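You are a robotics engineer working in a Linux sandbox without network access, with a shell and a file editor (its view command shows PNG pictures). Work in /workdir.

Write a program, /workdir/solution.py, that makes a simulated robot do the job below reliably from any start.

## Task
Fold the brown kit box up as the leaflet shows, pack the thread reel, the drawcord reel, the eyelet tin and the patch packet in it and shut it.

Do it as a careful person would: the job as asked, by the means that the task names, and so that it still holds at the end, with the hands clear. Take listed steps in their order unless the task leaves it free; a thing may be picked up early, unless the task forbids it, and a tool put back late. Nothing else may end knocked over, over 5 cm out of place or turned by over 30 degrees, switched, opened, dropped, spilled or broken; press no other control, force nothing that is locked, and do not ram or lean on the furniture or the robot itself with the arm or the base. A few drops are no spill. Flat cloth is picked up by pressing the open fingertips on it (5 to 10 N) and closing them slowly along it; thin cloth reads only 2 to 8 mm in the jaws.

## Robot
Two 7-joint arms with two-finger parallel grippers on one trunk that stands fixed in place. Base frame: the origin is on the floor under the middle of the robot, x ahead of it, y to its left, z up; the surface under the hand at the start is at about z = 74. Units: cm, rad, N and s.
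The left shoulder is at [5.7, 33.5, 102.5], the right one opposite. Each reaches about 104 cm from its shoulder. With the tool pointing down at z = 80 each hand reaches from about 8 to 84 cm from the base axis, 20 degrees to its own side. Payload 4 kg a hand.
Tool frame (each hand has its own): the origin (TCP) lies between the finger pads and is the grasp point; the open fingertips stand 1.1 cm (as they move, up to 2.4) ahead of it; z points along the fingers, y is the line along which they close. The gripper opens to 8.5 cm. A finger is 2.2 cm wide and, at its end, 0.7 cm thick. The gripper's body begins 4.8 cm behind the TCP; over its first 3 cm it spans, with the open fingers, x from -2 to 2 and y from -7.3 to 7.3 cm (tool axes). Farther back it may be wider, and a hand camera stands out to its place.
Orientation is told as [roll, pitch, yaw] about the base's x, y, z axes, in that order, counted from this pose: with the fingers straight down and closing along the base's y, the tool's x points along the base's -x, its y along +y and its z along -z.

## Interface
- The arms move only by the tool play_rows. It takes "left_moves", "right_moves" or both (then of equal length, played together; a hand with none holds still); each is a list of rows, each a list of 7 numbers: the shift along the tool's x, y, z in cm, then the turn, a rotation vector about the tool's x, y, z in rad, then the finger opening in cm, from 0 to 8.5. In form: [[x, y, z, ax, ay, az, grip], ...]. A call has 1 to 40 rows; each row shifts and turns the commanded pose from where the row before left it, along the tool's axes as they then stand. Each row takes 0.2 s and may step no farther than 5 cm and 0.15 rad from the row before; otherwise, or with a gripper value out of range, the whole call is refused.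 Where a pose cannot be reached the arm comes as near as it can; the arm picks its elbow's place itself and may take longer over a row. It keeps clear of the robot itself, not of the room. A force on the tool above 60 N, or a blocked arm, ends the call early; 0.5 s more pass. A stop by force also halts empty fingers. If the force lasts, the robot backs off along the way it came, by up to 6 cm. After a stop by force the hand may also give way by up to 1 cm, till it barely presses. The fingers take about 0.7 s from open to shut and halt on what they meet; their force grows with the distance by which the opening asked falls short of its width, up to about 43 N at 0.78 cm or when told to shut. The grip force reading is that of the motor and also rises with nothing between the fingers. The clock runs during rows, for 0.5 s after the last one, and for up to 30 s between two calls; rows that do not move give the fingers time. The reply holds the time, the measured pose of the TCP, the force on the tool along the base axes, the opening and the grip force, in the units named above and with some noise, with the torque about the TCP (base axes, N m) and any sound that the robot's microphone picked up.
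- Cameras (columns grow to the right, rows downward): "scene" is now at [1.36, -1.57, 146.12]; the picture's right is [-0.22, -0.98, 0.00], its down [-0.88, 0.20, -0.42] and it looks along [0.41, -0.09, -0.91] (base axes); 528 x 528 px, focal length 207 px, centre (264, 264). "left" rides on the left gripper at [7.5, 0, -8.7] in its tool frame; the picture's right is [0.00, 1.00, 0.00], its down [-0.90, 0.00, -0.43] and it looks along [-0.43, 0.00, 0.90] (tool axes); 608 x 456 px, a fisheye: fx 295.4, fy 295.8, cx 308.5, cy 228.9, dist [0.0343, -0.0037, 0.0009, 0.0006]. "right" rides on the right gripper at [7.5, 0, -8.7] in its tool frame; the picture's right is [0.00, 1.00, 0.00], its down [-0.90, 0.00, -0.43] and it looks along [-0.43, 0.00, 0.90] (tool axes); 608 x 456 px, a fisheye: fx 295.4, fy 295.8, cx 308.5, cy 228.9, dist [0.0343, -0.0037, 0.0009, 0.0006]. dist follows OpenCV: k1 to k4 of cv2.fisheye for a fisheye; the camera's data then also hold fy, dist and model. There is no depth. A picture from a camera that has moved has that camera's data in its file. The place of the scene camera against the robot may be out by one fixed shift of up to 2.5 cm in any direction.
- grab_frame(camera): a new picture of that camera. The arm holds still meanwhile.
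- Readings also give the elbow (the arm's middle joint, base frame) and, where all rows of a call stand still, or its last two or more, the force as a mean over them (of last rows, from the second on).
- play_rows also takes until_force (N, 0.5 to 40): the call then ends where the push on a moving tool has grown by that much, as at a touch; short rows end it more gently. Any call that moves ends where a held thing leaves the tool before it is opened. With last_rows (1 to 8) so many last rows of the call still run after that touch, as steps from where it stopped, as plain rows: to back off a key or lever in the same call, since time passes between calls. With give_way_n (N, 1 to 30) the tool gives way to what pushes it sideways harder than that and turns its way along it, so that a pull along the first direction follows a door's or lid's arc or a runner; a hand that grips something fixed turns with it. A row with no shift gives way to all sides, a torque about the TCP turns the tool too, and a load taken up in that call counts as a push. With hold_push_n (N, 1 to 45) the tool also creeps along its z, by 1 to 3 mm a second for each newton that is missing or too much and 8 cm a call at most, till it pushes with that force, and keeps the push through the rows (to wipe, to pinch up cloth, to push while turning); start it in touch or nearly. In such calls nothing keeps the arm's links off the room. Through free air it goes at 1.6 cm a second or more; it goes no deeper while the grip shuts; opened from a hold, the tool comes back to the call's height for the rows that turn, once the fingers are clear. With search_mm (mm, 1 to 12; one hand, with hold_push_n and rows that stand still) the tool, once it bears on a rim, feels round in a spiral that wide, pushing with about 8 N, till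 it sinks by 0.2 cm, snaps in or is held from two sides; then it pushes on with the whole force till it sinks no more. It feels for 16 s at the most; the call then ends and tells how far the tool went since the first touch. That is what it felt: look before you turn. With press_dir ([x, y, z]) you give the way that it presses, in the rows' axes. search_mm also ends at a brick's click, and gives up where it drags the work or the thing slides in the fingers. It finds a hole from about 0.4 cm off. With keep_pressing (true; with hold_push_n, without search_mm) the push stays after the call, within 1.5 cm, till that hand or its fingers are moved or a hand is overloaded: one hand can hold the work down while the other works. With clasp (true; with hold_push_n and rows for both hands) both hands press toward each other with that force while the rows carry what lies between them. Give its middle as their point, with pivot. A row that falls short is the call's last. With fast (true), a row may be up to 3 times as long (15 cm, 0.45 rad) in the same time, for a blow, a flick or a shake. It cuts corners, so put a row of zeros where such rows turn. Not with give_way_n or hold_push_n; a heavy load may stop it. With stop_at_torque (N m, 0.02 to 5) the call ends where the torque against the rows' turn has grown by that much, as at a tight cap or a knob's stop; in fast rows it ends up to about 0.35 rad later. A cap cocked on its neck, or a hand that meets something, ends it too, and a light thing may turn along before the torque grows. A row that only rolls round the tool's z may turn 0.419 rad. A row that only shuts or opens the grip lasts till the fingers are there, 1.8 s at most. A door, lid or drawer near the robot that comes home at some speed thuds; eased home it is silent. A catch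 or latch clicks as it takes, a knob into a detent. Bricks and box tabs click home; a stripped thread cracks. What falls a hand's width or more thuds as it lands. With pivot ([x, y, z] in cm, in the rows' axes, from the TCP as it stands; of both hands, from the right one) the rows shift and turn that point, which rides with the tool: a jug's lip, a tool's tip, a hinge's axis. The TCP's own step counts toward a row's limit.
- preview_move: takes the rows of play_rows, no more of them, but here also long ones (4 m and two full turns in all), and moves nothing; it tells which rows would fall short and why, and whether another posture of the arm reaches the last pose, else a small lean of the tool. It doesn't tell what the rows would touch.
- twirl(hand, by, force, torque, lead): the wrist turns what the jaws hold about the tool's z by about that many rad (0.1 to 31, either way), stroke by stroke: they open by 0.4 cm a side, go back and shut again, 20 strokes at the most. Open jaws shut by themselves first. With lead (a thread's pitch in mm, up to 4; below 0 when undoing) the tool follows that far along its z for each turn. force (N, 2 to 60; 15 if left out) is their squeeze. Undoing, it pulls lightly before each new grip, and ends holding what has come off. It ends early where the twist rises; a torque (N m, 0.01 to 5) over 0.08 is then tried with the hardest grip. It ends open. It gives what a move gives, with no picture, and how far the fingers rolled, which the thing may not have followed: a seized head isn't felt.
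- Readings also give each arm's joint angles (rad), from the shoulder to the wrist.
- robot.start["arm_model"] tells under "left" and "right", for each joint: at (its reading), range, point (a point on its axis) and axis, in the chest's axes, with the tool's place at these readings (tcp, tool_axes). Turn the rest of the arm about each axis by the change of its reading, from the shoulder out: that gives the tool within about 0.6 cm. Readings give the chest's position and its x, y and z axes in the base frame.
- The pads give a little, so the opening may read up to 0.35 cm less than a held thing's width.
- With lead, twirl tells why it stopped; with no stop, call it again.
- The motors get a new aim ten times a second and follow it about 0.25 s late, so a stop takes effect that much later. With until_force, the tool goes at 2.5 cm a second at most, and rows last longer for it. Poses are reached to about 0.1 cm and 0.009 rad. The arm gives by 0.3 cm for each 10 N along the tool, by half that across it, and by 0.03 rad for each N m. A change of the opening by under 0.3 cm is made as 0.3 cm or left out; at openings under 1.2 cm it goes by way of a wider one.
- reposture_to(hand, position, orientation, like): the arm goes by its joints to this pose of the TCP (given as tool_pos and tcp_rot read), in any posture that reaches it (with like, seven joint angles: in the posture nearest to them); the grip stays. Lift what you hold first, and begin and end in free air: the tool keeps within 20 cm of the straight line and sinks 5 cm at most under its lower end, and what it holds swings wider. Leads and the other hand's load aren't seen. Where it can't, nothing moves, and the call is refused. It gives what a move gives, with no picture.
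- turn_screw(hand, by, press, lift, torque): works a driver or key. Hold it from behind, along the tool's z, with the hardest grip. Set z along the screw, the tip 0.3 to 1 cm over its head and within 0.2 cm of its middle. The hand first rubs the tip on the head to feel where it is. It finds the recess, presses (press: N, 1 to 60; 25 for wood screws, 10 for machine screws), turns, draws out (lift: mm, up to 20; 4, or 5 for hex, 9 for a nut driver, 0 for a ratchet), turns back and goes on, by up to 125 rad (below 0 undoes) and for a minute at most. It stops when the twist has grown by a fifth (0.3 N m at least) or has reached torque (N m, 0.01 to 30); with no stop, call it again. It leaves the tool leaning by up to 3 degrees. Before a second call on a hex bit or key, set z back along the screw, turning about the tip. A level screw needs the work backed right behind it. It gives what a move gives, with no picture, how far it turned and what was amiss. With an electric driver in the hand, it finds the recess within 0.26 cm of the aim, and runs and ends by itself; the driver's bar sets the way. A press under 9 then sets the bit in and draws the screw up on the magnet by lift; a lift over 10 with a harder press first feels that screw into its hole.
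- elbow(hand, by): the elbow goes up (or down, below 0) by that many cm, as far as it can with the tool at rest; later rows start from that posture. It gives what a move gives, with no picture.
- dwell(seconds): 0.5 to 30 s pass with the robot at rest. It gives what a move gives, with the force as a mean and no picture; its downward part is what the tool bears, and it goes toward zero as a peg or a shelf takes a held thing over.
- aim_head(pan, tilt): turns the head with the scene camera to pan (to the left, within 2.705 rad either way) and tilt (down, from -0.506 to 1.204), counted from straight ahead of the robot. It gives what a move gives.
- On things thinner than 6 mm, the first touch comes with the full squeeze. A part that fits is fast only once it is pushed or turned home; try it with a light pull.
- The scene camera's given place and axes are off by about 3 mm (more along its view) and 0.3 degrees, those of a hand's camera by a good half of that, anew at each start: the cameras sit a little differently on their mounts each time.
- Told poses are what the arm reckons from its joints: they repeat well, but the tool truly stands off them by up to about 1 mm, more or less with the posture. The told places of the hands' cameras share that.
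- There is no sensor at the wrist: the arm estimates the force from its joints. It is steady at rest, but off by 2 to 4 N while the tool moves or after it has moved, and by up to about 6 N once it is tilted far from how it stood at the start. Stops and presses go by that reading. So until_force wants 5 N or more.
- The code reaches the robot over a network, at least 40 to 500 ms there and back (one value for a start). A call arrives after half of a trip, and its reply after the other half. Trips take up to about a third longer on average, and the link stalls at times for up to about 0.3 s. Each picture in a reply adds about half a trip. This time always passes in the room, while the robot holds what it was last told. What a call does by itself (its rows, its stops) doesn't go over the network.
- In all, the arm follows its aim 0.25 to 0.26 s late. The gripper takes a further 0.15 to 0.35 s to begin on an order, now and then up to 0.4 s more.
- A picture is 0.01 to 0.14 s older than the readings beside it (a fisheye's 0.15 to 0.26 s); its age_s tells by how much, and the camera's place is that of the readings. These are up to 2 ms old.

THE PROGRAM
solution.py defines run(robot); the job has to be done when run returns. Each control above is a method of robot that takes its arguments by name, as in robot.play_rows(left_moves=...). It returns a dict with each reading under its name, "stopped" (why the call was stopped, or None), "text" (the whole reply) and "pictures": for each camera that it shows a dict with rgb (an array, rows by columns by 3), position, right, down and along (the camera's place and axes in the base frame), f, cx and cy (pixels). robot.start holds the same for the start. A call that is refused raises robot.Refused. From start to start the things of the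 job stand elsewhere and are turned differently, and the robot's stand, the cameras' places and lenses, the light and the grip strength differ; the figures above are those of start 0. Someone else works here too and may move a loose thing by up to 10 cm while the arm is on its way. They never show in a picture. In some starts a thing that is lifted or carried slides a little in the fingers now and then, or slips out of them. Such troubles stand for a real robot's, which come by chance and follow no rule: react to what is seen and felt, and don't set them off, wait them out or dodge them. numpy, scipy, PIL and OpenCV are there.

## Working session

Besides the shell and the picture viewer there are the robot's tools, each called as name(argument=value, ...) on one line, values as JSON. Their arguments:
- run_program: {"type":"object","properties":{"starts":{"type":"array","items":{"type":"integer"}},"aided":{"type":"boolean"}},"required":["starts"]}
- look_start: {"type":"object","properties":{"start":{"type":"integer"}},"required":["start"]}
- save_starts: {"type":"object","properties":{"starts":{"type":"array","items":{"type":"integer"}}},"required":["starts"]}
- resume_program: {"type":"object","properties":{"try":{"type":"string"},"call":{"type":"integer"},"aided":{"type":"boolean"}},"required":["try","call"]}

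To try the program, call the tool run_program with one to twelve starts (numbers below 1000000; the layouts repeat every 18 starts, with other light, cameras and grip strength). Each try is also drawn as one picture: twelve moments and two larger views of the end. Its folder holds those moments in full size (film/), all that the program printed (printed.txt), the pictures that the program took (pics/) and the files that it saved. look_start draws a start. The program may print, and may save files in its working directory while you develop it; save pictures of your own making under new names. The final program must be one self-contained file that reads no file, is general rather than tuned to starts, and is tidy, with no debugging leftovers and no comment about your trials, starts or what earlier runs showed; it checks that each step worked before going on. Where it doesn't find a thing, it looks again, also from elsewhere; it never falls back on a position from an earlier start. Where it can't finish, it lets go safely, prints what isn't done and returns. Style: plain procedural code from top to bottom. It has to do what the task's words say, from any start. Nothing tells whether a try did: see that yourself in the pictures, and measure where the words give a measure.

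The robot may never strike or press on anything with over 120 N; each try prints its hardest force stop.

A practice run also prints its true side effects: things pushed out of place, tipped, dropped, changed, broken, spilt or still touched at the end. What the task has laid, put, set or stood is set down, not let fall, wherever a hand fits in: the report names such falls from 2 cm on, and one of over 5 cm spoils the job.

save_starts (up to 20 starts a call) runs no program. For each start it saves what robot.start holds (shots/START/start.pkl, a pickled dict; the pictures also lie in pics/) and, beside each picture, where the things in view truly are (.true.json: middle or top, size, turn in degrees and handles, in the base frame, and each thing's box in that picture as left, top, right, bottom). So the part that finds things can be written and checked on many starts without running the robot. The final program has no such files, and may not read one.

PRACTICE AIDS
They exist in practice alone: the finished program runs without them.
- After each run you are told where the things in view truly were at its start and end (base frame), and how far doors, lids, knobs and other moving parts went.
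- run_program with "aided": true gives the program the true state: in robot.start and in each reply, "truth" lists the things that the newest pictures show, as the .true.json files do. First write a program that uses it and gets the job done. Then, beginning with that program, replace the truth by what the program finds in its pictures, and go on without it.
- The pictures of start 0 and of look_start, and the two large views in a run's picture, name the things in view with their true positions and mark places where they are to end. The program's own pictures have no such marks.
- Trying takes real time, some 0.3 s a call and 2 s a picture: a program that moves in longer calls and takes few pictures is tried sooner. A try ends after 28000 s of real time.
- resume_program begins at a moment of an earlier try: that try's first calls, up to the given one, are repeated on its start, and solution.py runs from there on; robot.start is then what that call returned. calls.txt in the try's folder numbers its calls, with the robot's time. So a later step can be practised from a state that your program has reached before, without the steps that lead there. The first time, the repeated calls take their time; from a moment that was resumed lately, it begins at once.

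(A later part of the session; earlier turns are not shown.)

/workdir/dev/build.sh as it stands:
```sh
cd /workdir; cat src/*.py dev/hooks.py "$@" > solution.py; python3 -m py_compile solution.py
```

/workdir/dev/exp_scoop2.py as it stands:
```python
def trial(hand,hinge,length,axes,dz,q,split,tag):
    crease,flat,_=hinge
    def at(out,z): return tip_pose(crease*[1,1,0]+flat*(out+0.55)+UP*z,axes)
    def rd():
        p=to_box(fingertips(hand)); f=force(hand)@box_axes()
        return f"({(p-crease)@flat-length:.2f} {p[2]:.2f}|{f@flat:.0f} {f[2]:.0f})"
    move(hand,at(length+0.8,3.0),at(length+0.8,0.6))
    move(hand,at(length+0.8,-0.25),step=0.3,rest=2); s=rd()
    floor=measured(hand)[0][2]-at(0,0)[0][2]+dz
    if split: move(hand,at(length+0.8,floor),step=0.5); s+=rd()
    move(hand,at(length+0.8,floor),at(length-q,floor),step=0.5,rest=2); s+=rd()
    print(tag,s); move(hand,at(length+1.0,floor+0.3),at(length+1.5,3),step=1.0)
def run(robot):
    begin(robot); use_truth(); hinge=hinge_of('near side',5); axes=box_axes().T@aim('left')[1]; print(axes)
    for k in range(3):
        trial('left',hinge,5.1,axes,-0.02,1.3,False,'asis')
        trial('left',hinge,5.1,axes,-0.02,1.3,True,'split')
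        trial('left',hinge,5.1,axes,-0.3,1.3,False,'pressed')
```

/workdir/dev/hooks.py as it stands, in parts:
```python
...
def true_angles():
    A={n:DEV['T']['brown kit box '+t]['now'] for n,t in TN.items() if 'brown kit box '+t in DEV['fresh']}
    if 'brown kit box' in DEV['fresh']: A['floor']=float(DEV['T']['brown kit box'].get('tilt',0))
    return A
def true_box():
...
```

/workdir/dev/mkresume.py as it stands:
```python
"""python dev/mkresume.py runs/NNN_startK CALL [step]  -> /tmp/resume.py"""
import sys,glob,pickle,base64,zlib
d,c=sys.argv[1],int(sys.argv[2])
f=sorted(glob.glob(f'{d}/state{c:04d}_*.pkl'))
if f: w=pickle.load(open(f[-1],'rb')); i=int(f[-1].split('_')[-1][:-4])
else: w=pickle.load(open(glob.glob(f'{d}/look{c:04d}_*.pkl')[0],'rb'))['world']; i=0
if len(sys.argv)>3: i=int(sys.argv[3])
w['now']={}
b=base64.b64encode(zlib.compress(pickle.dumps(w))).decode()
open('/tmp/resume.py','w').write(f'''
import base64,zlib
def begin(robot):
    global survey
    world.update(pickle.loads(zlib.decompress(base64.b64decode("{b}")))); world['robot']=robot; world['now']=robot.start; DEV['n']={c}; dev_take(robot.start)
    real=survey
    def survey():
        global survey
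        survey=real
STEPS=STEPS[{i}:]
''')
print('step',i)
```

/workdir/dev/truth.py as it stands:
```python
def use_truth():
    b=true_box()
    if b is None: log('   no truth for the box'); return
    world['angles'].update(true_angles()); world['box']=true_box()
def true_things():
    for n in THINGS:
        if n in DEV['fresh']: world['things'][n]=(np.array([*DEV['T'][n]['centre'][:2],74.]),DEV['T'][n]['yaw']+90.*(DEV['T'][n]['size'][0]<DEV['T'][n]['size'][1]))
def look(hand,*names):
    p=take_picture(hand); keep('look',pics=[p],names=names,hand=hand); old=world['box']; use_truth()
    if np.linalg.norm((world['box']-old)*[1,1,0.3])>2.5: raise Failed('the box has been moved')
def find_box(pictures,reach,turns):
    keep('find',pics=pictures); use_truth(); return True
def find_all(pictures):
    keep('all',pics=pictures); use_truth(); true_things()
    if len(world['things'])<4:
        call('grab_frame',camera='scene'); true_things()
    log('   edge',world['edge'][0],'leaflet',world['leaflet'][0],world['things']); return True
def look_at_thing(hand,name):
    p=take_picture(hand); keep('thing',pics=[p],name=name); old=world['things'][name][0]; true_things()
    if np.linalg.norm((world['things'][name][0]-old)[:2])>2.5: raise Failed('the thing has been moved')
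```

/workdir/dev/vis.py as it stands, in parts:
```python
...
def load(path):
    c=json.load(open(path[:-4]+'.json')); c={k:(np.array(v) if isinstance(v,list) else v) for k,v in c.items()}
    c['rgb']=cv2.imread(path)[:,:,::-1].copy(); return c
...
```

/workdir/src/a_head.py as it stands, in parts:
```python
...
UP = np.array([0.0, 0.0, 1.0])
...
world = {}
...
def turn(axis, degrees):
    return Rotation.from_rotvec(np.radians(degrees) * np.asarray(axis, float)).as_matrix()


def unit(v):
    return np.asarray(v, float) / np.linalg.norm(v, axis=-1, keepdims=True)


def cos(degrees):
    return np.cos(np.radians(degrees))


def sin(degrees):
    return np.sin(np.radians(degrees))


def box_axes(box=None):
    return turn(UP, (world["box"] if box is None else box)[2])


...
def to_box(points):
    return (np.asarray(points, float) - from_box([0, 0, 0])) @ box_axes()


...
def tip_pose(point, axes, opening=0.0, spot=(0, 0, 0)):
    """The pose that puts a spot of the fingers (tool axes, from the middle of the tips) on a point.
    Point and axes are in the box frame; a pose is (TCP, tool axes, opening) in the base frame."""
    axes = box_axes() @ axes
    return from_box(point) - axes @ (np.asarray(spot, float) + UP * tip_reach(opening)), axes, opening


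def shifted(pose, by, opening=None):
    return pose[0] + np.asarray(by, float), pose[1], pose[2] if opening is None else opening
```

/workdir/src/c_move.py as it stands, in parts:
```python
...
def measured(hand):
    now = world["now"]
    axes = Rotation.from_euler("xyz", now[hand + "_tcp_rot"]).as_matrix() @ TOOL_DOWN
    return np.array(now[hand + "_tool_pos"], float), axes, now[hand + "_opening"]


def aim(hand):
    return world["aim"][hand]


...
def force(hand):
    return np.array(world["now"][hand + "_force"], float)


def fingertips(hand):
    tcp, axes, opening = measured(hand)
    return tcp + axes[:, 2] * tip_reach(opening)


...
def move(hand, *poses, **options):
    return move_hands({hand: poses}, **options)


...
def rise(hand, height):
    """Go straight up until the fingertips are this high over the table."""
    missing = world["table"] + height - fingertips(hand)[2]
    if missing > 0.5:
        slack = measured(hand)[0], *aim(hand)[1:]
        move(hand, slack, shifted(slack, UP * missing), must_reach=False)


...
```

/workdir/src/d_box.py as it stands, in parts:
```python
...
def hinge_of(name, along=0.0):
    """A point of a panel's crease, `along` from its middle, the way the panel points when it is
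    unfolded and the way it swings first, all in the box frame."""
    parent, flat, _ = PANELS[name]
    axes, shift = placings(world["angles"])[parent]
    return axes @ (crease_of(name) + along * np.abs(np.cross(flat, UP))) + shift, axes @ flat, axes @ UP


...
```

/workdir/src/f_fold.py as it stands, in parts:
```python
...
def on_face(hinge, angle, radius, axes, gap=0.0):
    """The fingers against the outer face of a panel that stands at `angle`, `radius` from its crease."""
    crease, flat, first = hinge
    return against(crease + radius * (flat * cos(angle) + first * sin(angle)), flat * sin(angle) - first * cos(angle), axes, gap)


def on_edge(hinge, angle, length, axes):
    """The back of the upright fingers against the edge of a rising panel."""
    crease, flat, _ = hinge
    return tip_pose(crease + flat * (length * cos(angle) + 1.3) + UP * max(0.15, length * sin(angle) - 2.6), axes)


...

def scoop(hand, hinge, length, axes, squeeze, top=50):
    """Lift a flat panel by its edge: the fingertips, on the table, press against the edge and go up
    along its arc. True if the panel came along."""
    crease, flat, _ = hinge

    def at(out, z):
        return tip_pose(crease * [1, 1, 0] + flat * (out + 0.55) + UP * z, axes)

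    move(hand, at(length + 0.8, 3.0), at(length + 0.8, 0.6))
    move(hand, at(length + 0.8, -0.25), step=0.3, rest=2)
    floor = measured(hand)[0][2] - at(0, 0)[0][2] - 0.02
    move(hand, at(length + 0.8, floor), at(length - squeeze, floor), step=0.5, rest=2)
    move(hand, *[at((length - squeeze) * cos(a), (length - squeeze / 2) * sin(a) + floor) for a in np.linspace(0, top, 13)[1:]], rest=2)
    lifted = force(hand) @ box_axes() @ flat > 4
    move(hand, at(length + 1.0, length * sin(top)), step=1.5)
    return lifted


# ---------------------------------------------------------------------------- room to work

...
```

resume_program(try="053_start2", call=32, aided=true)

```text
start 2: the program ran to its end; ended at 147 s after 39 calls; force stops 0; side effects: kit box is still touched; picture: runs/055_start2/film.png
truly, at the start (base frame, cm): brown kit box middle [44.1, -22.2, 74.1], turned 178.0 degrees; thread reel middle [36.9, 2.9, 75.6], turned 80.0 degrees; brown kit box inside top [44.1, -22.3, 74.3], turned 178.0 degrees; drawcord reel middle [48.8, 15.1, 75.2], turned 59.0 degrees; eyelet tin middle [37.3, 10.6, 75.0], turned -76.0 degrees; patch packet middle [49.5, 2.9, 75.1], turned -96.0 degrees; red long-sleeved top middle [69.1, 29.3, 76.4], its own corners (two of the hem, then the upper outer ends) [[70.4, 38.9, 74.5], [77.9, 20.7, 74.3], [71.6, 25.0, 74.8], [63.6, 28.7, 74.3]], the middle of its top edge [75.7, 31.7, 74.1], 20% lying open; brown kit box left side middle [54.3, -22.4, 74.1], turned to -0.0 degrees (shut 90.0, open 0.0); brown kit box left front ear middle [54.6, -11.7, 74.1], turned to -0.0 degrees (shut 90.0, open 0.0); brown kit box front wall middle [44.4, -11.4, 74.1], turned to -0.0 degrees (shut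 90.0, open 0.0); brown kit box inner wall middle [44.6, -5.7, 74.1], turned to 0.0 degrees (shut 90.0, open 0.0); brown kit box wall top middle [44.5, -8.6, 74.1], turned to -0.0 degrees (shut 90.0, open 0.0); brown kit box left back ear middle [54.0, -33.1, 74.1], turned to 0.0 degrees (shut 90.0, open 0.0); brown kit box back wall middle [43.8, -32.9, 74.1], turned to -0.0 degrees (shut 90.0, open 0.0); brown kit box right side middle [33.9, -21.9, 74.1], turned to -0.0 degrees (shut 90.0, open 0.0); brown kit box right front ear middle [34.2, -11.2, 74.1], turned to -0.0 degrees (shut 90.0, open 0.0)
truly, at the end (base frame, cm): brown kit box middle [46.1, -22.3, 74.1], turned -178.0 degrees; thread reel middle [36.9, 2.9, 75.6], turned 80.0 degrees; brown kit box inside top [46.1, -22.4, 74.3], turned -178.0 degrees; drawcord reel middle [48.8, 15.1, 75.2], turned 59.0 degrees; eyelet tin middle [37.3, 10.6, 75.0], turned -76.0 degrees; patch packet middle [49.5, 2.9, 75.1], turned -96.0 degrees; brown kit box right side middle [35.9, -22.7, 74.2], turned to 1.0 degrees (shut 90.0, open 0.0); brown kit box right front ear middle [35.4, -12.0, 74.2], turned to 0.0 degrees (shut 90.0, open 0.0); brown kit box back wall middle [46.5, -33.0, 74.1], turned to 0.0 degrees (shut 90.0, open 0.0); brown kit box left side middle [56.3, -21.8, 74.2], turned to 0.0 degrees (shut 90.0, open 0.0); brown kit box front wall middle [45.6, -11.5, 74.2], turned to 0.0 degrees (shut 90.0, open 0.0); brown kit box right back ear middle [36.4, -33.4, 74.2], turned to 0.0 degrees (shut 90.0, open 0.0); brown kit box left back ear middle [56.7, -32.5, 74.2], turned to 0.0 degrees (shut 90.0, open 0.0); brown kit box wall top middle [45.5, -8.7, 74.2], turned to -0.0 degrees (shut 90.0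, open 0.0); brown kit box left front ear middle [55.8, -11.1, 74.2], turned to 0.0 degrees (shut 90.0, open 0.0); brown kit box inner wall middle [45.4, -5.8, 74.2], turned to -0.0 degrees (shut 90.0, open 0.0)
truly, parts that move: brown kit box left side turns from 90 (shut) to 0 (open) degrees: -0 at the start, -0 to -0 on the way, 0 at the end; brown kit box left front ear turns from 90 (shut) to 0 (open) degrees: -0 at the start, -0 to -0 on the way, 0 at the end; brown kit box front wall turns from 90 (shut) to 0 (open) degrees: -0 at the start, -0 to -0 on the way, 0 at the end; brown kit box inner wall turns from 90 (shut) to 0 (open) degrees: 0 at the start, 0 to 0 on the way, -0 at the end; brown kit box wall top turns from 90 (shut) to 0 (open) degrees: -0 at the start, -0 to -0 on the way, -0 at the end; brown kit box left back ear turns from 90 (shut) to 0 (open) degrees: 0 at the start, 0 to 0 on the way, 0 at the end; brown kit box back wall turns from 90 (shut) to 0 (open) degrees: -0 at the start, -0 to -0 on the way, 0 at the end; brown kit box right side turns from 90 (shut) to 0 (open) degrees: -0 at the start, -0 to 1.4 on the way, 1 at the end
[[-0.  1.  0.]
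 [ 1.  0.  0.]
 [ 0.  0. -1.]]
asis (1.39 -0.04|2 4)(0.43 0.01|15 2)
split (1.39 -0.03|1 6)(1.42 -0.03|-1 3)(0.45 -0.02|14 4)
pressed (1.40 -0.04|-1 4)(0.51 -0.04|15 8)
asis (1.34 -0.03|-0 2)(0.48 -0.02|14 2)
split (1.42 -0.05|1 3)(1.47 -0.05|0 2)(0.49 -0.03|14 3)
pressed (1.41 -0.04|-0 6)(0.52 -0.05|15 6)
asis (1.44 -0.04|1 3)(0.51 -0.04|14 4)
split (1.41 -0.03|-1 5)(1.51 0.04|1 1)(0.51 0.01|13 3)
pressed (1.47 -0.03|-2 4)(0.55 -0.04|15 8)
```

```bash
cd /workdir; ls runs/053_start2 | grep -v pkl; sed -n '31,37p' runs/053_start2/calls.txt | cut -c1-420; echo; sed -n '1,6p' runs/055_start2/calls.txt | cut -c1-420; sed -n '33,36p' runs/055_start2/calls.txt | cut -c1-420
```

```text
calls.txt
film
film.png
log.txt
pics
printed.txt
solution.py
31 75.6 s reposture_to
32 75.8 s grab_frame
33 77.7 s play_rows
34 79.5 s play_rows
35 81.8 s play_rows
36 85.4 s play_rows
37 86.9 s play_rows

1 2.3 s play_rows
2 11.6 s reposture_to
3 14.0 s play_rows
4 22.5 s reposture_to
5 22.8 s grab_frame
6 23.2 s grab_frame
33 77.7 s play_rows
34 79.5 s play_rows
35 81.8 s play_rows
36 83.8 s play_rows
```

```bash
cd /workdir && diff <(sed -n '/^def scoop/,/^# ---/p' runs/053_start2/solution.py) <(sed -n '/^def scoop/,/^# ---/p' solution.py); diff <(sed -n '1,/^def trial/p' solution.py | cut -c1-100) <(cut -c1-100 runs/053_start2/solution.py) | head -20; cat runs/055_start2/log.txt | head -8; python - <<'E'
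import pickle,numpy as np
for c in (32,39,53,90):
    d=pickle.load(open(f'/workdir/runs/053_start2/look{c:04d}_look.pkl','rb')); w=d['world']; n=w['now']
    print(c,n['left_opening'],n['left_grasp_force'],np.round(n['left_tcp_rot'],3),np.round(n['left_joint angles'],2),w['aim']['left'][2],d['true box'],d['truth']['brown kit box right side']['centre'])
E
```

```text
1200,1210d1199
< 
< import base64,zlib
< def begin(robot):
<     global survey
<     world.update(pickle.loads(zlib.decompress(base64.b64decode("eJzNVntUVEUYX9zlGeRRSXtYkJKHrAh5RQjO
<     real=survey
<     def survey():
<         global survey
<         survey=real
< STEPS=STEPS[0:]
< def trial(hand,hinge,length,axes,dz,q,split,tag):
#33 trial l[-14.2   5.    0.6] F[-2 -2  2] box=[ 46.2 -22.2   2.9]
#34 trial l[-14.1   5.   -0. ] F[-2 -4  4]
#35 trial l[-13.2   5.    0. ] F[-15   0   2]
#36 trial l[-14.8   5.    3. ] F[ 0 -1  0]
#37 trial l[-14.1   5.    0.7] F[-1 -3  0]
#38 trial l[-14.1   5.   -0. ] F[-1  1  6]
#39 trial l[-14.2   5.   -0. ] F[ 1 -1  3]
#40 trial l[-13.2   5.   -0. ] F[-14   0   4]
32 0.0 31.0 [-0.003  0.    -1.523] [ 1.12  0.76  0.06  1.26 -0.05  1.13 -2.68] 0.0 [ 46.20834936 -22.24647924   2.91553535] [36.0, -22.8, 74.2]
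39 0.0 31.6 [ 0.004  0.    -1.518] [ 1.13  0.75  0.06  1.28 -0.04  1.12 -2.7 ] 0.0 [ 46.17169194 -22.24681012   2.77512623] [36.0, -22.7, 74.1]
53 0.0 31.1 [ 0.002  0.    -1.529] [ 1.12  0.75  0.04  1.28 -0.03  1.12 -2.69] 0.0 [ 46.1125894  -22.24723607   2.58317474] [35.9, -22.7, 74.1]
90 0.0 31.2 [ 0.002  0.    -1.534] [ 1.14  0.75  0.07  1.27 -0.05  1.13 -2.67] 0.0 [ 46.03314754 -22.27804352   2.17328544] [35.8, -22.7, 74.1]
```

```bash
cd /workdir && python - <<'E'
s=open('dev/exp_scoop2.py').read()
s=s[:s.index('    for k in range(3):')]+'''    for dz in (0.04,0.08,0.12,0.16,0.2,0.25): trial('left',hinge,5.1,axes,dz,1.3,True,f'hover {dz}')
    for k in range(5):
        for dz in (-0.02,-0.3):
            rise('left',12.0); use_truth(); trial('left',hinge,5.1,axes,dz,1.3+0.15*k,False,f'from12 {dz}')
'''
open('dev/exp_scoop2.py','w').write(s)
E
sh dev/build.sh dev/truth.py /tmp/resume.py dev/exp_scoop2.py
```

```text
(no output)
```

resume_program(try="053_start2", call=32, aided=true)

```text
start 2: the program ran to its end; ended at 236 s after 80 calls; force stops 0; side effects: kit box is still touched; picture: runs/056_start2/film.png
truly, at the start (base frame, cm): brown kit box middle [44.1, -22.2, 74.1], turned 178.0 degrees; thread reel middle [36.9, 2.9, 75.6], turned 80.0 degrees; brown kit box inside top [44.1, -22.3, 74.3], turned 178.0 degrees; drawcord reel middle [48.8, 15.1, 75.2], turned 59.0 degrees; eyelet tin middle [37.3, 10.6, 75.0], turned -76.0 degrees; patch packet middle [49.5, 2.9, 75.1], turned -96.0 degrees; red long-sleeved top middle [69.1, 29.3, 76.4], its own corners (two of the hem, then the upper outer ends) [[70.4, 38.9, 74.5], [77.9, 20.7, 74.3], [71.6, 25.0, 74.8], [63.6, 28.7, 74.3]], the middle of its top edge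 [75.7, 31.7, 74.1], 20% lying open; brown kit box left side middle [54.3, -22.4, 74.1], turned to -0.0 degrees (shut 90.0, open 0.0); brown kit box left front ear middle [54.6, -11.7, 74.1], turned to -0.0 degrees (shut 90.0, open 0.0); brown kit box front wall middle [44.4, -11.4, 74.1], turned to -0.0 degrees (shut 90.0, open 0.0); brown kit box inner wall middle [44.6, -5.7, 74.1], turned to 0.0 degrees (shut 90.0, open 0.0); brown kit box wall top middle [44.5, -8.6, 74.1], turned to -0.0 degrees (shut 90.0, open 0.0); brown kit box left back ear middle [54.0, -33.1, 74.1], turned to 0.0 degrees (shut 90.0, open 0.0); brown kit box back wall middle [43.8, -32.9, 74.1], turned to -0.0 degrees (shut 90.0, open 0.0); brown kit box right side middle [33.9, -21.9, 74.1], turned to -0.0 degrees (shut 90.0, open 0.0); brown kit box right front ear middle [34.2, -11.2, 74.1], turned to -0.0 degrees (shut 90.0, open 0.0)
truly, at the end (base frame, cm): brown kit box middle [46.0, -22.3, 74.1], turned -178.0 degrees; thread reel middle [36.9, 2.9, 75.6], turned 80.0 degrees; brown kit box inside top [46.0, -22.4, 74.3], turned -178.0 degrees; drawcord reel middle [48.8, 15.1, 75.2], turned 59.0 degrees; eyelet tin middle [37.3, 10.6, 75.0], turned -76.0 degrees; patch packet middle [49.5, 2.9, 75.1], turned -96.0 degrees; brown kit box right side middle [35.8, -22.7, 74.2], turned to 0.1 degrees (shut 90.0, open 0.0); brown kit box right front ear middle [35.4, -11.9, 74.2], turned to 0.0 degrees (shut 90.0, open 0.0); brown kit box back wall middle [46.4, -33.0, 74.1], turned to 0.0 degrees (shut 90.0, open 0.0); brown kit box left side middle [56.2, -21.9, 74.2], turned to 0.0 degrees (shut 90.0, open 0.0); brown kit box front wall middle [45.6, -11.5, 74.2], turned to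 0.0 degrees (shut 90.0, open 0.0); brown kit box right back ear middle [36.2, -33.3, 74.2], turned to 0.0 degrees (shut 90.0, open 0.0); brown kit box left back ear middle [56.6, -32.5, 74.2], turned to 0.0 degrees (shut 90.0, open 0.0); brown kit box wall top middle [45.5, -8.7, 74.2], turned to -0.0 degrees (shut 90.0, open 0.0); brown kit box left front ear middle [55.8, -11.1, 74.2], turned to -0.0 degrees (shut 90.0, open 0.0); brown kit box inner wall middle [45.4, -5.8, 74.2], turned to -0.0 degrees (shut 90.0, open 0.0)
truly, parts that move: brown kit box left side turns from 90 (shut) to 0 (open) degrees: -0 at the start, -0 to -0 on the way, 0 at the end; brown kit box left front ear turns from 90 (shut) to 0 (open) degrees: -0 at the start, -0 to -0 on the way, -0 at the end; brown kit box front wall turns from 90 (shut) to 0 (open) degrees: -0 at the start, -0 to -0 on the way, 0 at the end; brown kit box inner wall turns from 90 (shut) to 0 (open) degrees: 0 at the start, 0 to 0 on the way, -0 at the end; brown kit box wall top turns from 90 (shut) to 0 (open) degrees: -0 at the start, -0 to -0 on the way, -0 at the end; brown kit box left back ear turns from 90 (shut) to 0 (open) degrees: 0 at the start, 0 to 0 on the way, 0 at the end; brown kit box back wall turns from 90 (shut) to 0 (open) degrees: -0 at the start, -0 to -0 on the way, 0 at the end; brown kit box right side turns from 90 (shut) to 0 (open) degrees: -0 at the start, -0 to 0.6 on the way, 0.1 at the end
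[[-0.  1.  0.]
 [ 1.  0.  0.]
 [ 0.  0. -1.]]
hover 0.04 (1.39 -0.03|2 4)(1.40 0.05|0 -1)(-0.79 0.23|3 3)
hover 0.08 (1.38 -0.04|0 6)(1.41 0.04|-2 3)(-0.66 0.24|2 4)
hover 0.12 (1.40 -0.04|0 5)(1.41 0.20|1 1)(-0.71 0.26|2 3)
hover 0.16 (1.46 -0.05|3 3)(1.44 0.19|2 3)(-0.71 0.24|-1 3)
hover 0.2 (1.42 -0.03|2 4)(1.47 0.29|1 0)(-0.64 0.26|2 -0)
hover 0.25 (1.46 -0.05|-1 3)(1.49 0.29|-2 1)(-0.64 0.26|2 1)
from12 -0.02 (1.40 -0.05|-1 6)(-0.52 0.26|5 5)
from12 -0.3 (1.51 -0.04|-2 4)(0.47 -0.03|15 7)
from12 -0.02 (1.47 -0.05|1 5)(0.40 -0.03|13 4)
from12 -0.3 (1.51 -0.05|-0 4)(0.46 -0.04|14 8)
from12 -0.02 (1.52 -0.02|1 5)(-0.86 0.24|2 6)
from12 -0.3 (1.53 -0.04|0 7)(0.42 -0.03|15 9)
from12 -0.02 (1.49 -0.02|1 4)(-0.93 0.24|3 7)
from12 -0.3 (1.59 -0.05|3 4)(0.42 -0.04|17 7)
from12 -0.02 (1.56 -0.04|-2 5)(-1.11 0.24|3 5)
from12 -0.3 (1.59 -0.06|2 5)(0.36 -0.05|16 11)
```

```bash
cd /workdir; grep -A9 "^#18[67] " runs/053_start2/log.txt | cut -c1-120 | head -8; tail -32 runs/037_start2/printed.txt | cut -c1-150; cat dev/exp_lock037.py | cut -c1-220
```

```text
#186 look<take_places right
#187 take_places<fold_front r[ 0.  -3.   1.3] F[-1  1  1]
#188 press_down<take_places r[ 0.  -3.   0.6] F[-3 -1 21]
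#189 press_down<take_places r[ 0.  -3.   0.6] F[-7 -4 39]
#190 press_down<take_places r[ 0.  -3.   0.6] F[-7 -9 39]
#191 travel<take_places l[-0.2 20.1 12.4] F[ 0 -4  1]
#192 look<fold_front left
#193 scoop<fold_front l[-0.1 20.1  0.6] F[ 0 -2  1]
#89  l[0.13 4.77 3.01] F[ 3. -9.  8.] w0.0 Rs=92 Ls=91 Rfe=90 Lfe=90 Rbe=93 Lbe=92 FW=87 WT=10 IW=127 box=[ 44.7 -22.7  74.1  -3.    0. ]
#90  l[-0.01  5.81  2.43] F[  2. -18.   1.] w0.0 Rfe=90 Lfe=90 FW=91 WT=18 IW=138 box=[ 44.8 -22.3  74.1  -2.    0. ]
#91  l[-0.01  6.19  2.18] F[  2. -23.   8.] w0.0 WT=40 IW=130 box=[ 44.8 -21.9  74.1  -2.    0. ]
    [ 90.8  39.7 130.3   6.8   0.7] -0.4
#92  l[0.   6.39 1.71] F[  0. -13.  13.] w0.0 WT=54 IW=123
    [ 90.6   53.8  123.     7.29   0.51] 0.6
#93  l[0.   6.55 1.6 ] F[  1. -18.  16.] w0.0 WT=58 IW=121
    [ 90.6   58.4  121.     7.5    0.46] -0.2
#94  l[0.02 6.59 1.49] F[ -1. -17.  24.] w0.0 WT=61 IW=118
    [ 90.4   61.2  118.3    7.49   0.43] -0.3
#95  l[0.02 6.63 1.38] F[ -1. -18.  27.] w0.0 FW=90 WT=68 IW=112
    [ 90.    68.5  111.5    7.5    0.36] 0.1
#96  l[0.03 6.64 1.35] F[ -3. -15.  32.] w0.0 WT=71 IW=109
    [ 89.9   70.7  109.3    7.49   0.33] 0.3
#97  l[0.04 6.63 1.15] F[ -3. -17.  31.] w0.0 WT=87 IW=94 [heard: click, click] <<heard: click, click>>
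    [89.5  86.8  93.7   7.5   0.14] 0.6
#98  l[0.06 6.64 1.06] F[ -2. -15.  35.] w0.0 WT=95 IW=86
    [89.5  94.9  85.6   7.5   0.05] 0.9
#99  l[0.07 6.64 1.05] F[ -3. -15.  38.] w0.0
    [89.5  95.   85.4   7.49  0.04] 0.9
#100  l[0.07 6.64 1.05] F[ -4. -12.  42.] w0.0
    [89.5  95.   85.4   7.49  0.04] 1.0
#101 snap:594 grab_frame [taken: ]
#102 hold:433 dwell
[89.5  95.   85.3   7.48  0.04]
#103  l[0.02 6.52 1.76] F[-2. -6. -2.] w0.0 WT=94 IW=87
[89.5  93.6  86.6   7.47  0.06]
#104  l[0.2  5.83 2.15] F[ 1. -3.  2.] w0.0 WT=92
#105 rise:291 l[0.25 5.63 9.9 ] F[-0. -4.  2.] w0.0
#106 snap:594 grab_frame [taken: ]
 Rs=92 Ls=92 Rfe=90 Lfe=90 Rbe=93 Lbe=92 FW=90 WT=92 IW=87 BW=0 box=[ 44.8 -21.9  74.1  -2.    0. ]
def run(robot):
    dev_init(robot,80)
    true_leaflet([77,-20],-98); rim()
    hand, crease = "left", np.array([0, 8.15, 0.15])
    axes=attitude(0) if (box_axes().T@aim(hand)[1])[0,0]>0 else attitude(180)
    DEV['quiet']=True
    scoop(hand, crease + 5.2 * Y, Y, 5.35, axes, 1.2, 48)
    look()
    def rolled(angle, axes):
        hinge = crease + 5.1 * UP + 0.7 * (UP * cos(angle / 2) - Y * sin(angle / 2))
        return on_face(hinge, UP, -Y, angle, 3.3, turn(X, -np.interp(angle, [0, 60, 120, 175], [0, 20, 20, 0])) @ axes)
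    move(hand, *[on_edge(crease, Y, 10.55, b, axes) for b in range(0,91,10)], *[rolled(a,axes) for a in range(15,151,15)], step=1.2, rest=2)
    DEV['quiet']=False
    s=np.sign(axes[1,1])
    move(hand, tip_pose([0,5.6,2.3],axes), step=0.5)
    d=(box_axes()@unit([0,1,-0.15]))@aim(hand)[1]
    move(hand, aim(hand), rest=10, hold_push_n=19, press_dir=d.tolist())
    look(); y0=fingertips(hand)[1]+1.3
    for dy,z,l in ((1.2,5.6,0),(0.8,4.9,0),(1.1,4.6,4),(1.1,4.0,5),(1.1,3.6,6),(1.0,3.3,6),(1.0,3.0,6.5),(0.9,2.7,6.5),(0.9,2.5,6.5),(0.8,2.3,6.5)):
        move(hand, tip_pose([0,y0+dy,z],turn(X,l)@axes,0,(0,1.3*s,-3.95)), step=0.1, rest=3)
        print('   ',tab(), np.round(np.degrees(Rotation.from_matrix(measured(hand)[1]@aim(hand)[1].T).as_rotvec()[0]),1))
        if np.linalg.norm(force(hand))>52: break
    snap('left')
    hold(5); print(tab())
    move(hand, tip_pose([0,y0-1.3,2.2],axes), step=0.3, rest=4); print(tab())
    move(hand, tip_pose([0,4.5,2.4],axes), step=0.4, rest=4)
    rise(hand,10)
    snap('left'); print(dev_state(True))
```

```bash
cd /workdir && python - <<'E'
p='src/f_fold.py'; s=open(p).read()
old=s[s.index('    move(hand, at(length + 0.8, 3.0), at(length + 0.8, 0.6))'):s.index('    lifted = force(hand)')]
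new='''    move(hand, at(length + 0.8, 3.0), at(length + 0.8, 0.6))
    move(hand, at(length + 0.8, -0.35), step=0.3, rest=2)
    floor = measured(hand)[0][2] - at(0, 0)[0][2]
    move(hand, at(length + 0.8, floor - 0.3), at(length - squeeze, floor - 0.3), step=0.5, rest=2)
    move(hand, *[at((length - squeeze) * cos(a), (length - squeeze / 2) * sin(a) + floor) for a in np.linspace(0, top, 13)[1:]], rest=2)
'''
s=s.replace(old,new); open(p,'w').write(s)
E
cat > dev/exp_fw.py <<'E'
def show(tag):
    A=true_angles(); p=to_box(fingertips('left')); f=force('left')@box_axes()
    print(tag,f"({p[1]:.1f},{p[2]:.1f}|{f[1]:.0f},{f[2]:.0f})",*[round(A.get(n,-99)) for n in ('front wall','wall top','inner wall')],end='; ')
def run(robot):
    begin(robot); use_truth(); hand='left'; axes=box_axes().T@aim(hand)[1]; hinge=hinge_of('front wall')
    def rolled(angle, axes):
        top = hinge[0] + 5.1 * UP + 0.7 * (UP * cos(angle / 2) - Y * sin(angle / 2))
        return on_face((top, UP, -Y), angle, 3.3, turn(X, -np.interp(angle, [0, 60, 120, 175], [0, 20, 20, 0])) @ axes)
    scoop(hand,(hinge[0]+5.2*Y,Y,UP),5.35,axes,1.2,48); show('scoop')
    for a in range(0,91,10): move(hand,on_edge(hinge,a,10.55,axes),step=1.2); show(f'e{a}')
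    for a in range(15,151,15): move(hand,rolled(a,axes),step=1.2); show(f'r{a}')
E
python dev/mkresume.py runs/053_start2 192 && sh dev/build.sh dev/truth.py /tmp/resume.py dev/exp_fw.py
```

```text
step 0
```

resume_program(try="053_start2", call=192, aided=true)

```text
start 2: the program ran to its end; ended at 491 s after 25 calls; force stops 0; side effects: kit box is still touched; kit box inner is still touched; picture: runs/057_start2/film.png
truly, at the start (base frame, cm): brown kit box middle [44.1, -22.2, 74.1], turned 178.0 degrees; thread reel middle [36.9, 2.9, 75.6], turned 80.0 degrees; brown kit box inside top [44.1, -22.3, 74.3], turned 178.0 degrees; drawcord reel middle [48.8, 15.1, 75.2], turned 59.0 degrees; eyelet tin middle [37.3, 10.6, 75.0], turned -76.0 degrees; patch packet middle [49.5, 2.9, 75.1], turned -96.0 degrees; red long-sleeved top middle [69.1, 29.3, 76.4], its own corners (two of the hem, then the upper outer ends) [[70.4, 38.9, 74.5], [77.9, 20.7, 74.3], [71.6, 25.0, 74.8], [63.6, 28.7, 74.3]], the middle of its top edge [75.7, 31.7, 74.1], 20% lying open; brown kit box left side middle [54.3, -22.4, 74.1], turned to -0.0 degrees (shut 90.0, open 0.0); brown kit box left front ear middle [54.6, -11.7, 74.1], turned to -0.0 degrees (shut 90.0, open 0.0); brown kit box front wall middle [44.4, -11.4, 74.1], turned to -0.0 degrees (shut 90.0, open 0.0); brown kit box inner wall middle [44.6, -5.7, 74.1], turned to 0.0 degrees (shut 90.0, open 0.0); brown kit box wall top middle [44.5, -8.6, 74.1], turned to -0.0 degrees (shut 90.0, open 0.0); brown kit box left back ear middle [54.0, -33.1, 74.1], turned to 0.0 degrees (shut 90.0, open 0.0); brown kit box back wall middle [43.8, -32.9, 74.1], turned to -0.0 degrees (shut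 90.0, open 0.0); brown kit box right side middle [33.9, -21.9, 74.1], turned to -0.0 degrees (shut 90.0, open 0.0); brown kit box right front ear middle [34.2, -11.2, 74.1], turned to -0.0 degrees (shut 90.0, open 0.0)
truly, at the end (base frame, cm): brown kit box middle [45.8, -23.0, 74.1], turned -178.0 degrees; thread reel middle [36.9, 2.9, 75.6], turned 80.0 degrees; brown kit box inside top [45.8, -23.2, 74.3], turned -178.0 degrees; drawcord reel middle [48.8, 15.1, 75.2], turned 59.0 degrees; eyelet tin middle [37.3, 10.6, 75.0], turned -76.0 degrees; patch packet middle [49.5, 2.9, 75.1], turned -96.0 degrees; brown kit box inner wall middle [45.5, -16.5, 78.3], turned to 113.8 degrees (shut 90.0, open 0.0); brown kit box wall top middle [45.5, -14.4, 79.6], turned to 19.9 degrees (shut 90.0, open 0.0); brown kit box front wall middle [45.5, -14.6, 76.7], turned to 84.3 degrees (shut 90.0, open 0.0); brown kit box right back ear middle [41.3, -31.0, 76.6], turned to 90.3 degrees (shut 90.0, open 0.0); brown kit box right front ear middle [40.8, -15.4, 76.6], turned to 90.5 degrees (shut 90.0, open 0.0); brown kit box left back ear middle [50.8, -30.8, 76.7], turned to 86.7 degrees (shut 90.0, open 0.0); brown kit box left front ear middle [50.2, -15.0, 76.7], turned to 89.3 degrees (shut 90.0, open 0.0); brown kit box back wall middle [46.2, -33.7, 74.1], turned to 0.0 degrees (shut 90.0, open 0.0); brown kit box right side middle [38.2, -23.3, 76.7], turned to 91.4 degrees (shut 90.0, open 0.0); brown kit box left side middle [53.4, -22.7, 76.7], turned to 90.4 degrees (shut 90.0, open 0.0)
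truly, parts that move: brown kit box left side turns from 90 (shut) to 0 (open) degrees: -0 at the start, -0 to 159.8 on the way, 90.4 at the end; brown kit box left front ear turns from 90 (shut) to 0 (open) degrees: -0 at the start, -75 to 148.3 on the way, 89.3 at the end; brown kit box front wall turns from 90 (shut) to 0 (open) degrees: -0 at the start, -0 to 90.5 on the way, 84.3 at the end; brown kit box inner wall turns from 90 (shut) to 0 (open) degrees: 0 at the start, 0 to 113.8 on the way, 113.8 at the end; brown kit box wall top turns from 90 (shut) to 0 (open) degrees: -0 at the start, -0.2 to 22.7 on the way, 19.9 at the end; brown kit box left back ear turns from 90 (shut) to 0 (open) degrees: 0 at the start, -74.9 to 149.5 on the way, 86.7 at the end; brown kit box back wall turns from 90 (shut) to 0 (open) degrees: -0 at the start, -0 to -0 on the way, 0 at the end; brown kit box right side turns from 90 (shut) to 0 (open) degrees: -0 at the start, -0 to 156.3 on the way, 91.4 at the end
scoop (20.3,4.0|-3,3) 0 0 18; e0 (20.0,0.4|-1,3) 0 0 18; e10 (19.9,0.3|1,2) 0 0 18; e20 (19.6,1.2|4,4) 0 3 26; e30 (18.7,2.8|2,2) 4 8 34; e40 (17.7,4.4|1,2) 11 10 39; e50 (16.3,5.7|1,2) 20 12 42; e60 (14.8,6.8|2,1) 29 13 45; e70 (13.1,7.6|2,2) 40 13 47; e80 (11.3,8.1|1,3) 51 13 48; e90 (9.4,8.3|1,5) 64 12 48; r15 (8.4,9.4|-1,2) 74 7 38; r30 (6.9,9.2|-1,1) 82 7 37; r45 (5.8,8.6|0,4) 90 8 38; r60 (5.1,7.8|3,3) 90 12 47; r75 (4.6,7.0|1,4) 90 17 56; r90 (4.3,6.3|2,6) 90 22 65; r105 (4.2,5.5|1,7) 90 23 77; r120 (4.1,4.8|1,7) 90 22 89; r135 (4.2,4.1|-1,6) 90 22 100; r150 (4.6,3.4|-1,6) 84 20 114;
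```

```bash
cd /workdir && python - <<'E'
p='src/f_fold.py'; s=open(p).read()
old=s[s.index('def scoop('):s.index('# ---------------------------------------------------------------------------- room to work')]
new='''def scoop(hand, hinge, length, axes, squeeze, top=65):
    """Lift a flat panel by its edge: the pad of the outer finger, down on the table, presses against
    the edge and goes up along its arc. True if the panel came along."""
    crease, flat, _ = hinge
    axes = turn(np.cross(UP, flat), 8) @ axes

    def at(out, z):
        return tip_pose(crease * [1, 1, 0] + flat * out + UP * z, axes, 3.6, (0, 1.8 * np.sign(flat @ axes[:, 1]), 0))

    move(hand, at(length + 0.8, 3.0), at(length + 0.8, 0.7))
    move(hand, at(length + 0.8, -0.25), step=0.3, rest=2)
    floor = measured(hand)[0][2] - at(0, 0)[0][2]
    arc = [at((length - squeeze) * cos(a), (length - squeeze / 2) * sin(a) + floor) for a in np.linspace(0, top, 16)[1:]]
    move(hand, at(length + 0.8, floor - 0.2), at(length - squeeze, floor - 0.2), step=0.5, rest=2)
    move(hand, *arc[:5], rest=2)
    lifted = force(hand) @ box_axes() @ flat > 6
    move(hand, *arc[5:], rest=3)
    move(hand, at(length + 0.5, length), at(length + 2.0, length + 1.0), step=1.5)
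    return lifted


'''
s=s.replace(old,new)
s=s.replace('max(0.15, length * sin(angle) - 2.6)','max(0.15, length * sin(angle) - 1.8)')
open(p,'w').write(s)
E
cat > dev/exp_fw.py <<'E'
def show(tag):
    A=true_angles(); p=to_box(fingertips('left')); f=force('left')@box_axes()
    print(tag,f"({p[1]:.1f},{p[2]:.1f}|{f[1]:.0f},{f[2]:.0f})",*[round(A.get(n,-99)) for n in ('front wall','wall top','inner wall')],end='; ')
def run(robot):
    begin(robot); use_truth(); hand='left'; axes=box_axes().T@aim(hand)[1]; hinge=hinge_of('front wall')
    def rolled(angle, axes):
        top = hinge[0] + 5.1 * UP + 0.7 * (UP * cos(angle / 2) - Y * sin(angle / 2))
        return on_face((top, UP, -Y), angle, 3.3, turn(X, -np.interp(angle, [0, 60, 120, 175], [0, 20, 20, 0])) @ axes)
    def lifted(angle,axes):
        spin=turn(X,angle)
        return on_face((hinge[0]+5.8*spin@Y,spin@Y,spin@UP),60,3.0,turn(X,-np.interp(angle,[30,90],[35,20]))@axes)
    print(scoop(hand,hinge_of('inner wall'),4.75,axes,1.2,75)); show('scoop')
    start=lifted(0,axes)
    move(hand,shifted(start,box_axes()@[0,3.5,2]),shifted(start,box_axes()@[0,3,-1.2])); show('pre')
    for a in range(0,91,10): move(hand,lifted(a,axes),step=1.2); show(f'e{a}')
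    for a in range(75,151,15): move(hand,rolled(a,axes),step=1.2); show(f'r{a}')
    move(hand, tip_pose([0, 5.6, 2.3], axes), step=0.5); show('in')
    move(hand, aim(hand), rest=10, hold_push_n=19, press_dir=(box_axes() @ unit([0, 1, -0.15]) @ aim(hand)[1]).tolist()); show('pry')
    wall, knuckle, world["clicks"] = to_box(fingertips(hand))[1] + 1.3, (0, 1.3 * np.sign(axes[1, 1]), -3.95), 0
    for ahead, height, lean in ((1.2, 5.6, 0), (0.8, 4.9, 0), (1.1, 4.6, 4), (1.1, 4.0, 5), (1.1, 3.6, 6), (1.0, 3.3, 6),
                                (1.0, 3.0, 6.5), (0.9, 2.7, 6.5), (0.9, 2.5, 6.5), (0.8, 2.3, 6.5)):
        move(hand, tip_pose([0, wall + ahead, height], turn(X, lean) @ axes, 0, knuckle), step=0.1, rest=3); show(f'k{height} {to_box([*true_box()[:2],0])[1]:.1f}')
        if world["clicks"] >= 2 or np.linalg.norm(force(hand)) > 50:
            break
    move(hand, tip_pose([0, wall - 1.3, 2.2], axes), step=0.3, rest=2)
    move(hand, tip_pose([0, 4.5, 2.4], axes), step=0.5)
    rise(hand, 12.0); show(f"end {world['clicks']}")
E
sh dev/build.sh dev/truth.py /tmp/resume.py dev/exp_fw.py
```

```text
(no output)
```

resume_program(try="053_start2", call=192, aided=true)

```text
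start 2: the program ran to its end; ended at 522 s after 35 calls; force stops 0; side effects: kit box is still touched; picture: runs/058_start2/film.png
truly, at the start (base frame, cm): brown kit box middle [44.1, -22.2, 74.1], turned 178.0 degrees; thread reel middle [36.9, 2.9, 75.6], turned 80.0 degrees; brown kit box inside top [44.1, -22.3, 74.3], turned 178.0 degrees; drawcord reel middle [48.8, 15.1, 75.2], turned 59.0 degrees; eyelet tin middle [37.3, 10.6, 75.0], turned -76.0 degrees; patch packet middle [49.5, 2.9, 75.1], turned -96.0 degrees; red long-sleeved top middle [69.1, 29.3, 76.4], its own corners (two of the hem, then the upper outer ends) [[70.4, 38.9, 74.5], [77.9, 20.7, 74.3], [71.6, 25.0, 74.8], [63.6, 28.7, 74.3]], the middle of its top edge [75.7, 31.7, 74.1], 20% lying open; brown kit box left side middle [54.3, -22.4, 74.1], turned to -0.0 degrees (shut 90.0, open 0.0); brown kit box left front ear middle [54.6, -11.7, 74.1], turned to -0.0 degrees (shut 90.0, open 0.0); brown kit box front wall middle [44.4, -11.4, 74.1], turned to -0.0 degrees (shut 90.0, open 0.0); brown kit box inner wall middle [44.6, -5.7, 74.1], turned to 0.0 degrees (shut 90.0, open 0.0); brown kit box wall top middle [44.5, -8.6, 74.1], turned to -0.0 degrees (shut 90.0, open 0.0); brown kit box left back ear middle [54.0, -33.1, 74.1], turned to 0.0 degrees (shut 90.0, open 0.0); brown kit box back wall middle [43.8, -32.9, 74.1], turned to -0.0 degrees (shut 90.0, open 0.0); brown kit box right side middle [33.9, -21.9, 74.1], turned to -0.0 degrees (shut 90.0, open 0.0); brown kit box right front ear middle [34.2, -11.2, 74.1], turned to -0.0 degrees (shut 90.0, open 0.0)
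truly, at the end (base frame, cm): brown kit box middle [45.8, -22.1, 74.1], turned -178.0 degrees; thread reel middle [36.9, 2.9, 75.6], turned 80.0 degrees; brown kit box inside top [45.8, -22.2, 74.3], turned -178.0 degrees; drawcord reel middle [48.8, 15.1, 75.2], turned 59.0 degrees; eyelet tin middle [37.3, 10.6, 75.0], turned -76.0 degrees; patch packet middle [49.5, 2.9, 75.1], turned -96.0 degrees; brown kit box right back ear middle [41.3, -30.0, 76.6], turned to 90.2 degrees (shut 90.0, open 0.0); brown kit box left back ear middle [50.8, -29.9, 76.6], turned to 86.6 degrees (shut 90.0, open 0.0); brown kit box back wall middle [46.2, -32.8, 74.2], turned to 0.5 degrees (shut 90.0, open 0.0); brown kit box left side middle [53.4, -21.8, 76.7], turned to 91.2 degrees (shut 90.0, open 0.0); brown kit box right side middle [38.2, -22.3, 76.7], turned to 91.5 degrees (shut 90.0, open 0.0); brown kit box wall top middle [45.5, -14.2, 79.3], turned to 87.5 degrees (shut 90.0, open 0.0); brown kit box inner wall middle [45.5, -14.6, 76.8], turned to 91.7 degrees (shut 90.0, open 0.0); brown kit box front wall middle [45.5, -13.9, 76.7], turned to 89.5 degrees (shut 90.0, open 0.0); brown kit box left front ear middle [50.2, -14.1, 76.6], turned to 89.6 degrees (shut 90.0, open 0.0); brown kit box right front ear middle [40.9, -14.4, 76.6], turned to 89.6 degrees (shut 90.0, open 0.0)
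truly, parts that move: brown kit box left side turns from 90 (shut) to 0 (open) degrees: -0 at the start, -0 to 91.9 on the way, 91.2 at the end; brown kit box left front ear turns from 90 (shut) to 0 (open) degrees: -0 at the start, -0 to 90.2 on the way, 89.6 at the end; brown kit box front wall turns from 90 (shut) to 0 (open) degrees: -0 at the start, -0 to 90.7 on the way, 89.5 at the end; brown kit box inner wall turns from 90 (shut) to 0 (open) degrees: 0 at the start, 0 to 137.7 on the way, 91.7 at the end; brown kit box wall top turns from 90 (shut) to 0 (open) degrees: -0 at the start, -0 to 88.7 on the way, 87.5 at the end; brown kit box left back ear turns from 90 (shut) to 0 (open) degrees: 0 at the start, 0 to 86.7 on the way, 86.6 at the end; brown kit box back wall turns from 90 (shut) to 0 (open) degrees: -0 at the start, -0 to 0.5 on the way, 0.5 at the end; brown kit box right side turns from 90 (shut) to 0 (open) degrees: -0 at the start, -0 to 91.8 on the way, 91.5 at the end
True
scoop (18.9,6.1|-2,1) 0 1 30; pre (19.6,0.9|-1,2) 0 1 30; e0 (16.6,2.0|3,1) 6 5 43; e10 (16.1,3.5|0,0) 14 6 44; e20 (15.2,4.8|2,0) 21 8 48; e30 (14.0,6.0|2,1) 30 8 50; e40 (12.7,7.0|2,0) 39 8 51; e50 (11.3,7.6|2,3) 49 8 51; e60 (10.0,8.0|2,2) 59 8 50; e70 (8.5,8.2|2,3) 70 8 50; e80 (7.0,8.1|0,3) 80 8 49; e90 (5.7,7.7|1,4) 90 8 49; r75 (4.6,6.9|2,4) 90 13 62; r90 (4.4,6.2|2,5) 90 15 74; r105 (4.2,5.4|0,4) 90 14 87; r120 (4.2,4.7|0,5) 90 14 99; r135 (4.4,4.0|-0,7) 90 13 110; r150 (4.6,3.3|-3,5) 85 12 122; in (4.8,3.0|-9,8) 86 10 127; pry (6.1,2.4|-17,2) 91 19 138; k5.6 1.0 (6.9,2.1|-20,6) 91 44 128; k4.9 1.0 (7.1,1.8|-11,14) 91 55 122; k4.6 1.0 (7.2,1.6|-19,16) 90 59 120; k4.0 1.0 (7.3,1.5|-17,24) 90 62 117; k3.6 1.0 (7.3,1.4|-17,26) 90 69 111; k3.3 1.0 (7.3,1.3|-14,31) 90 71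 109; k3.0 1.0 (7.3,1.1|-16,34) 90 88 93; end 2 (6.9,11.6|-2,-0) 90 88 92;
```

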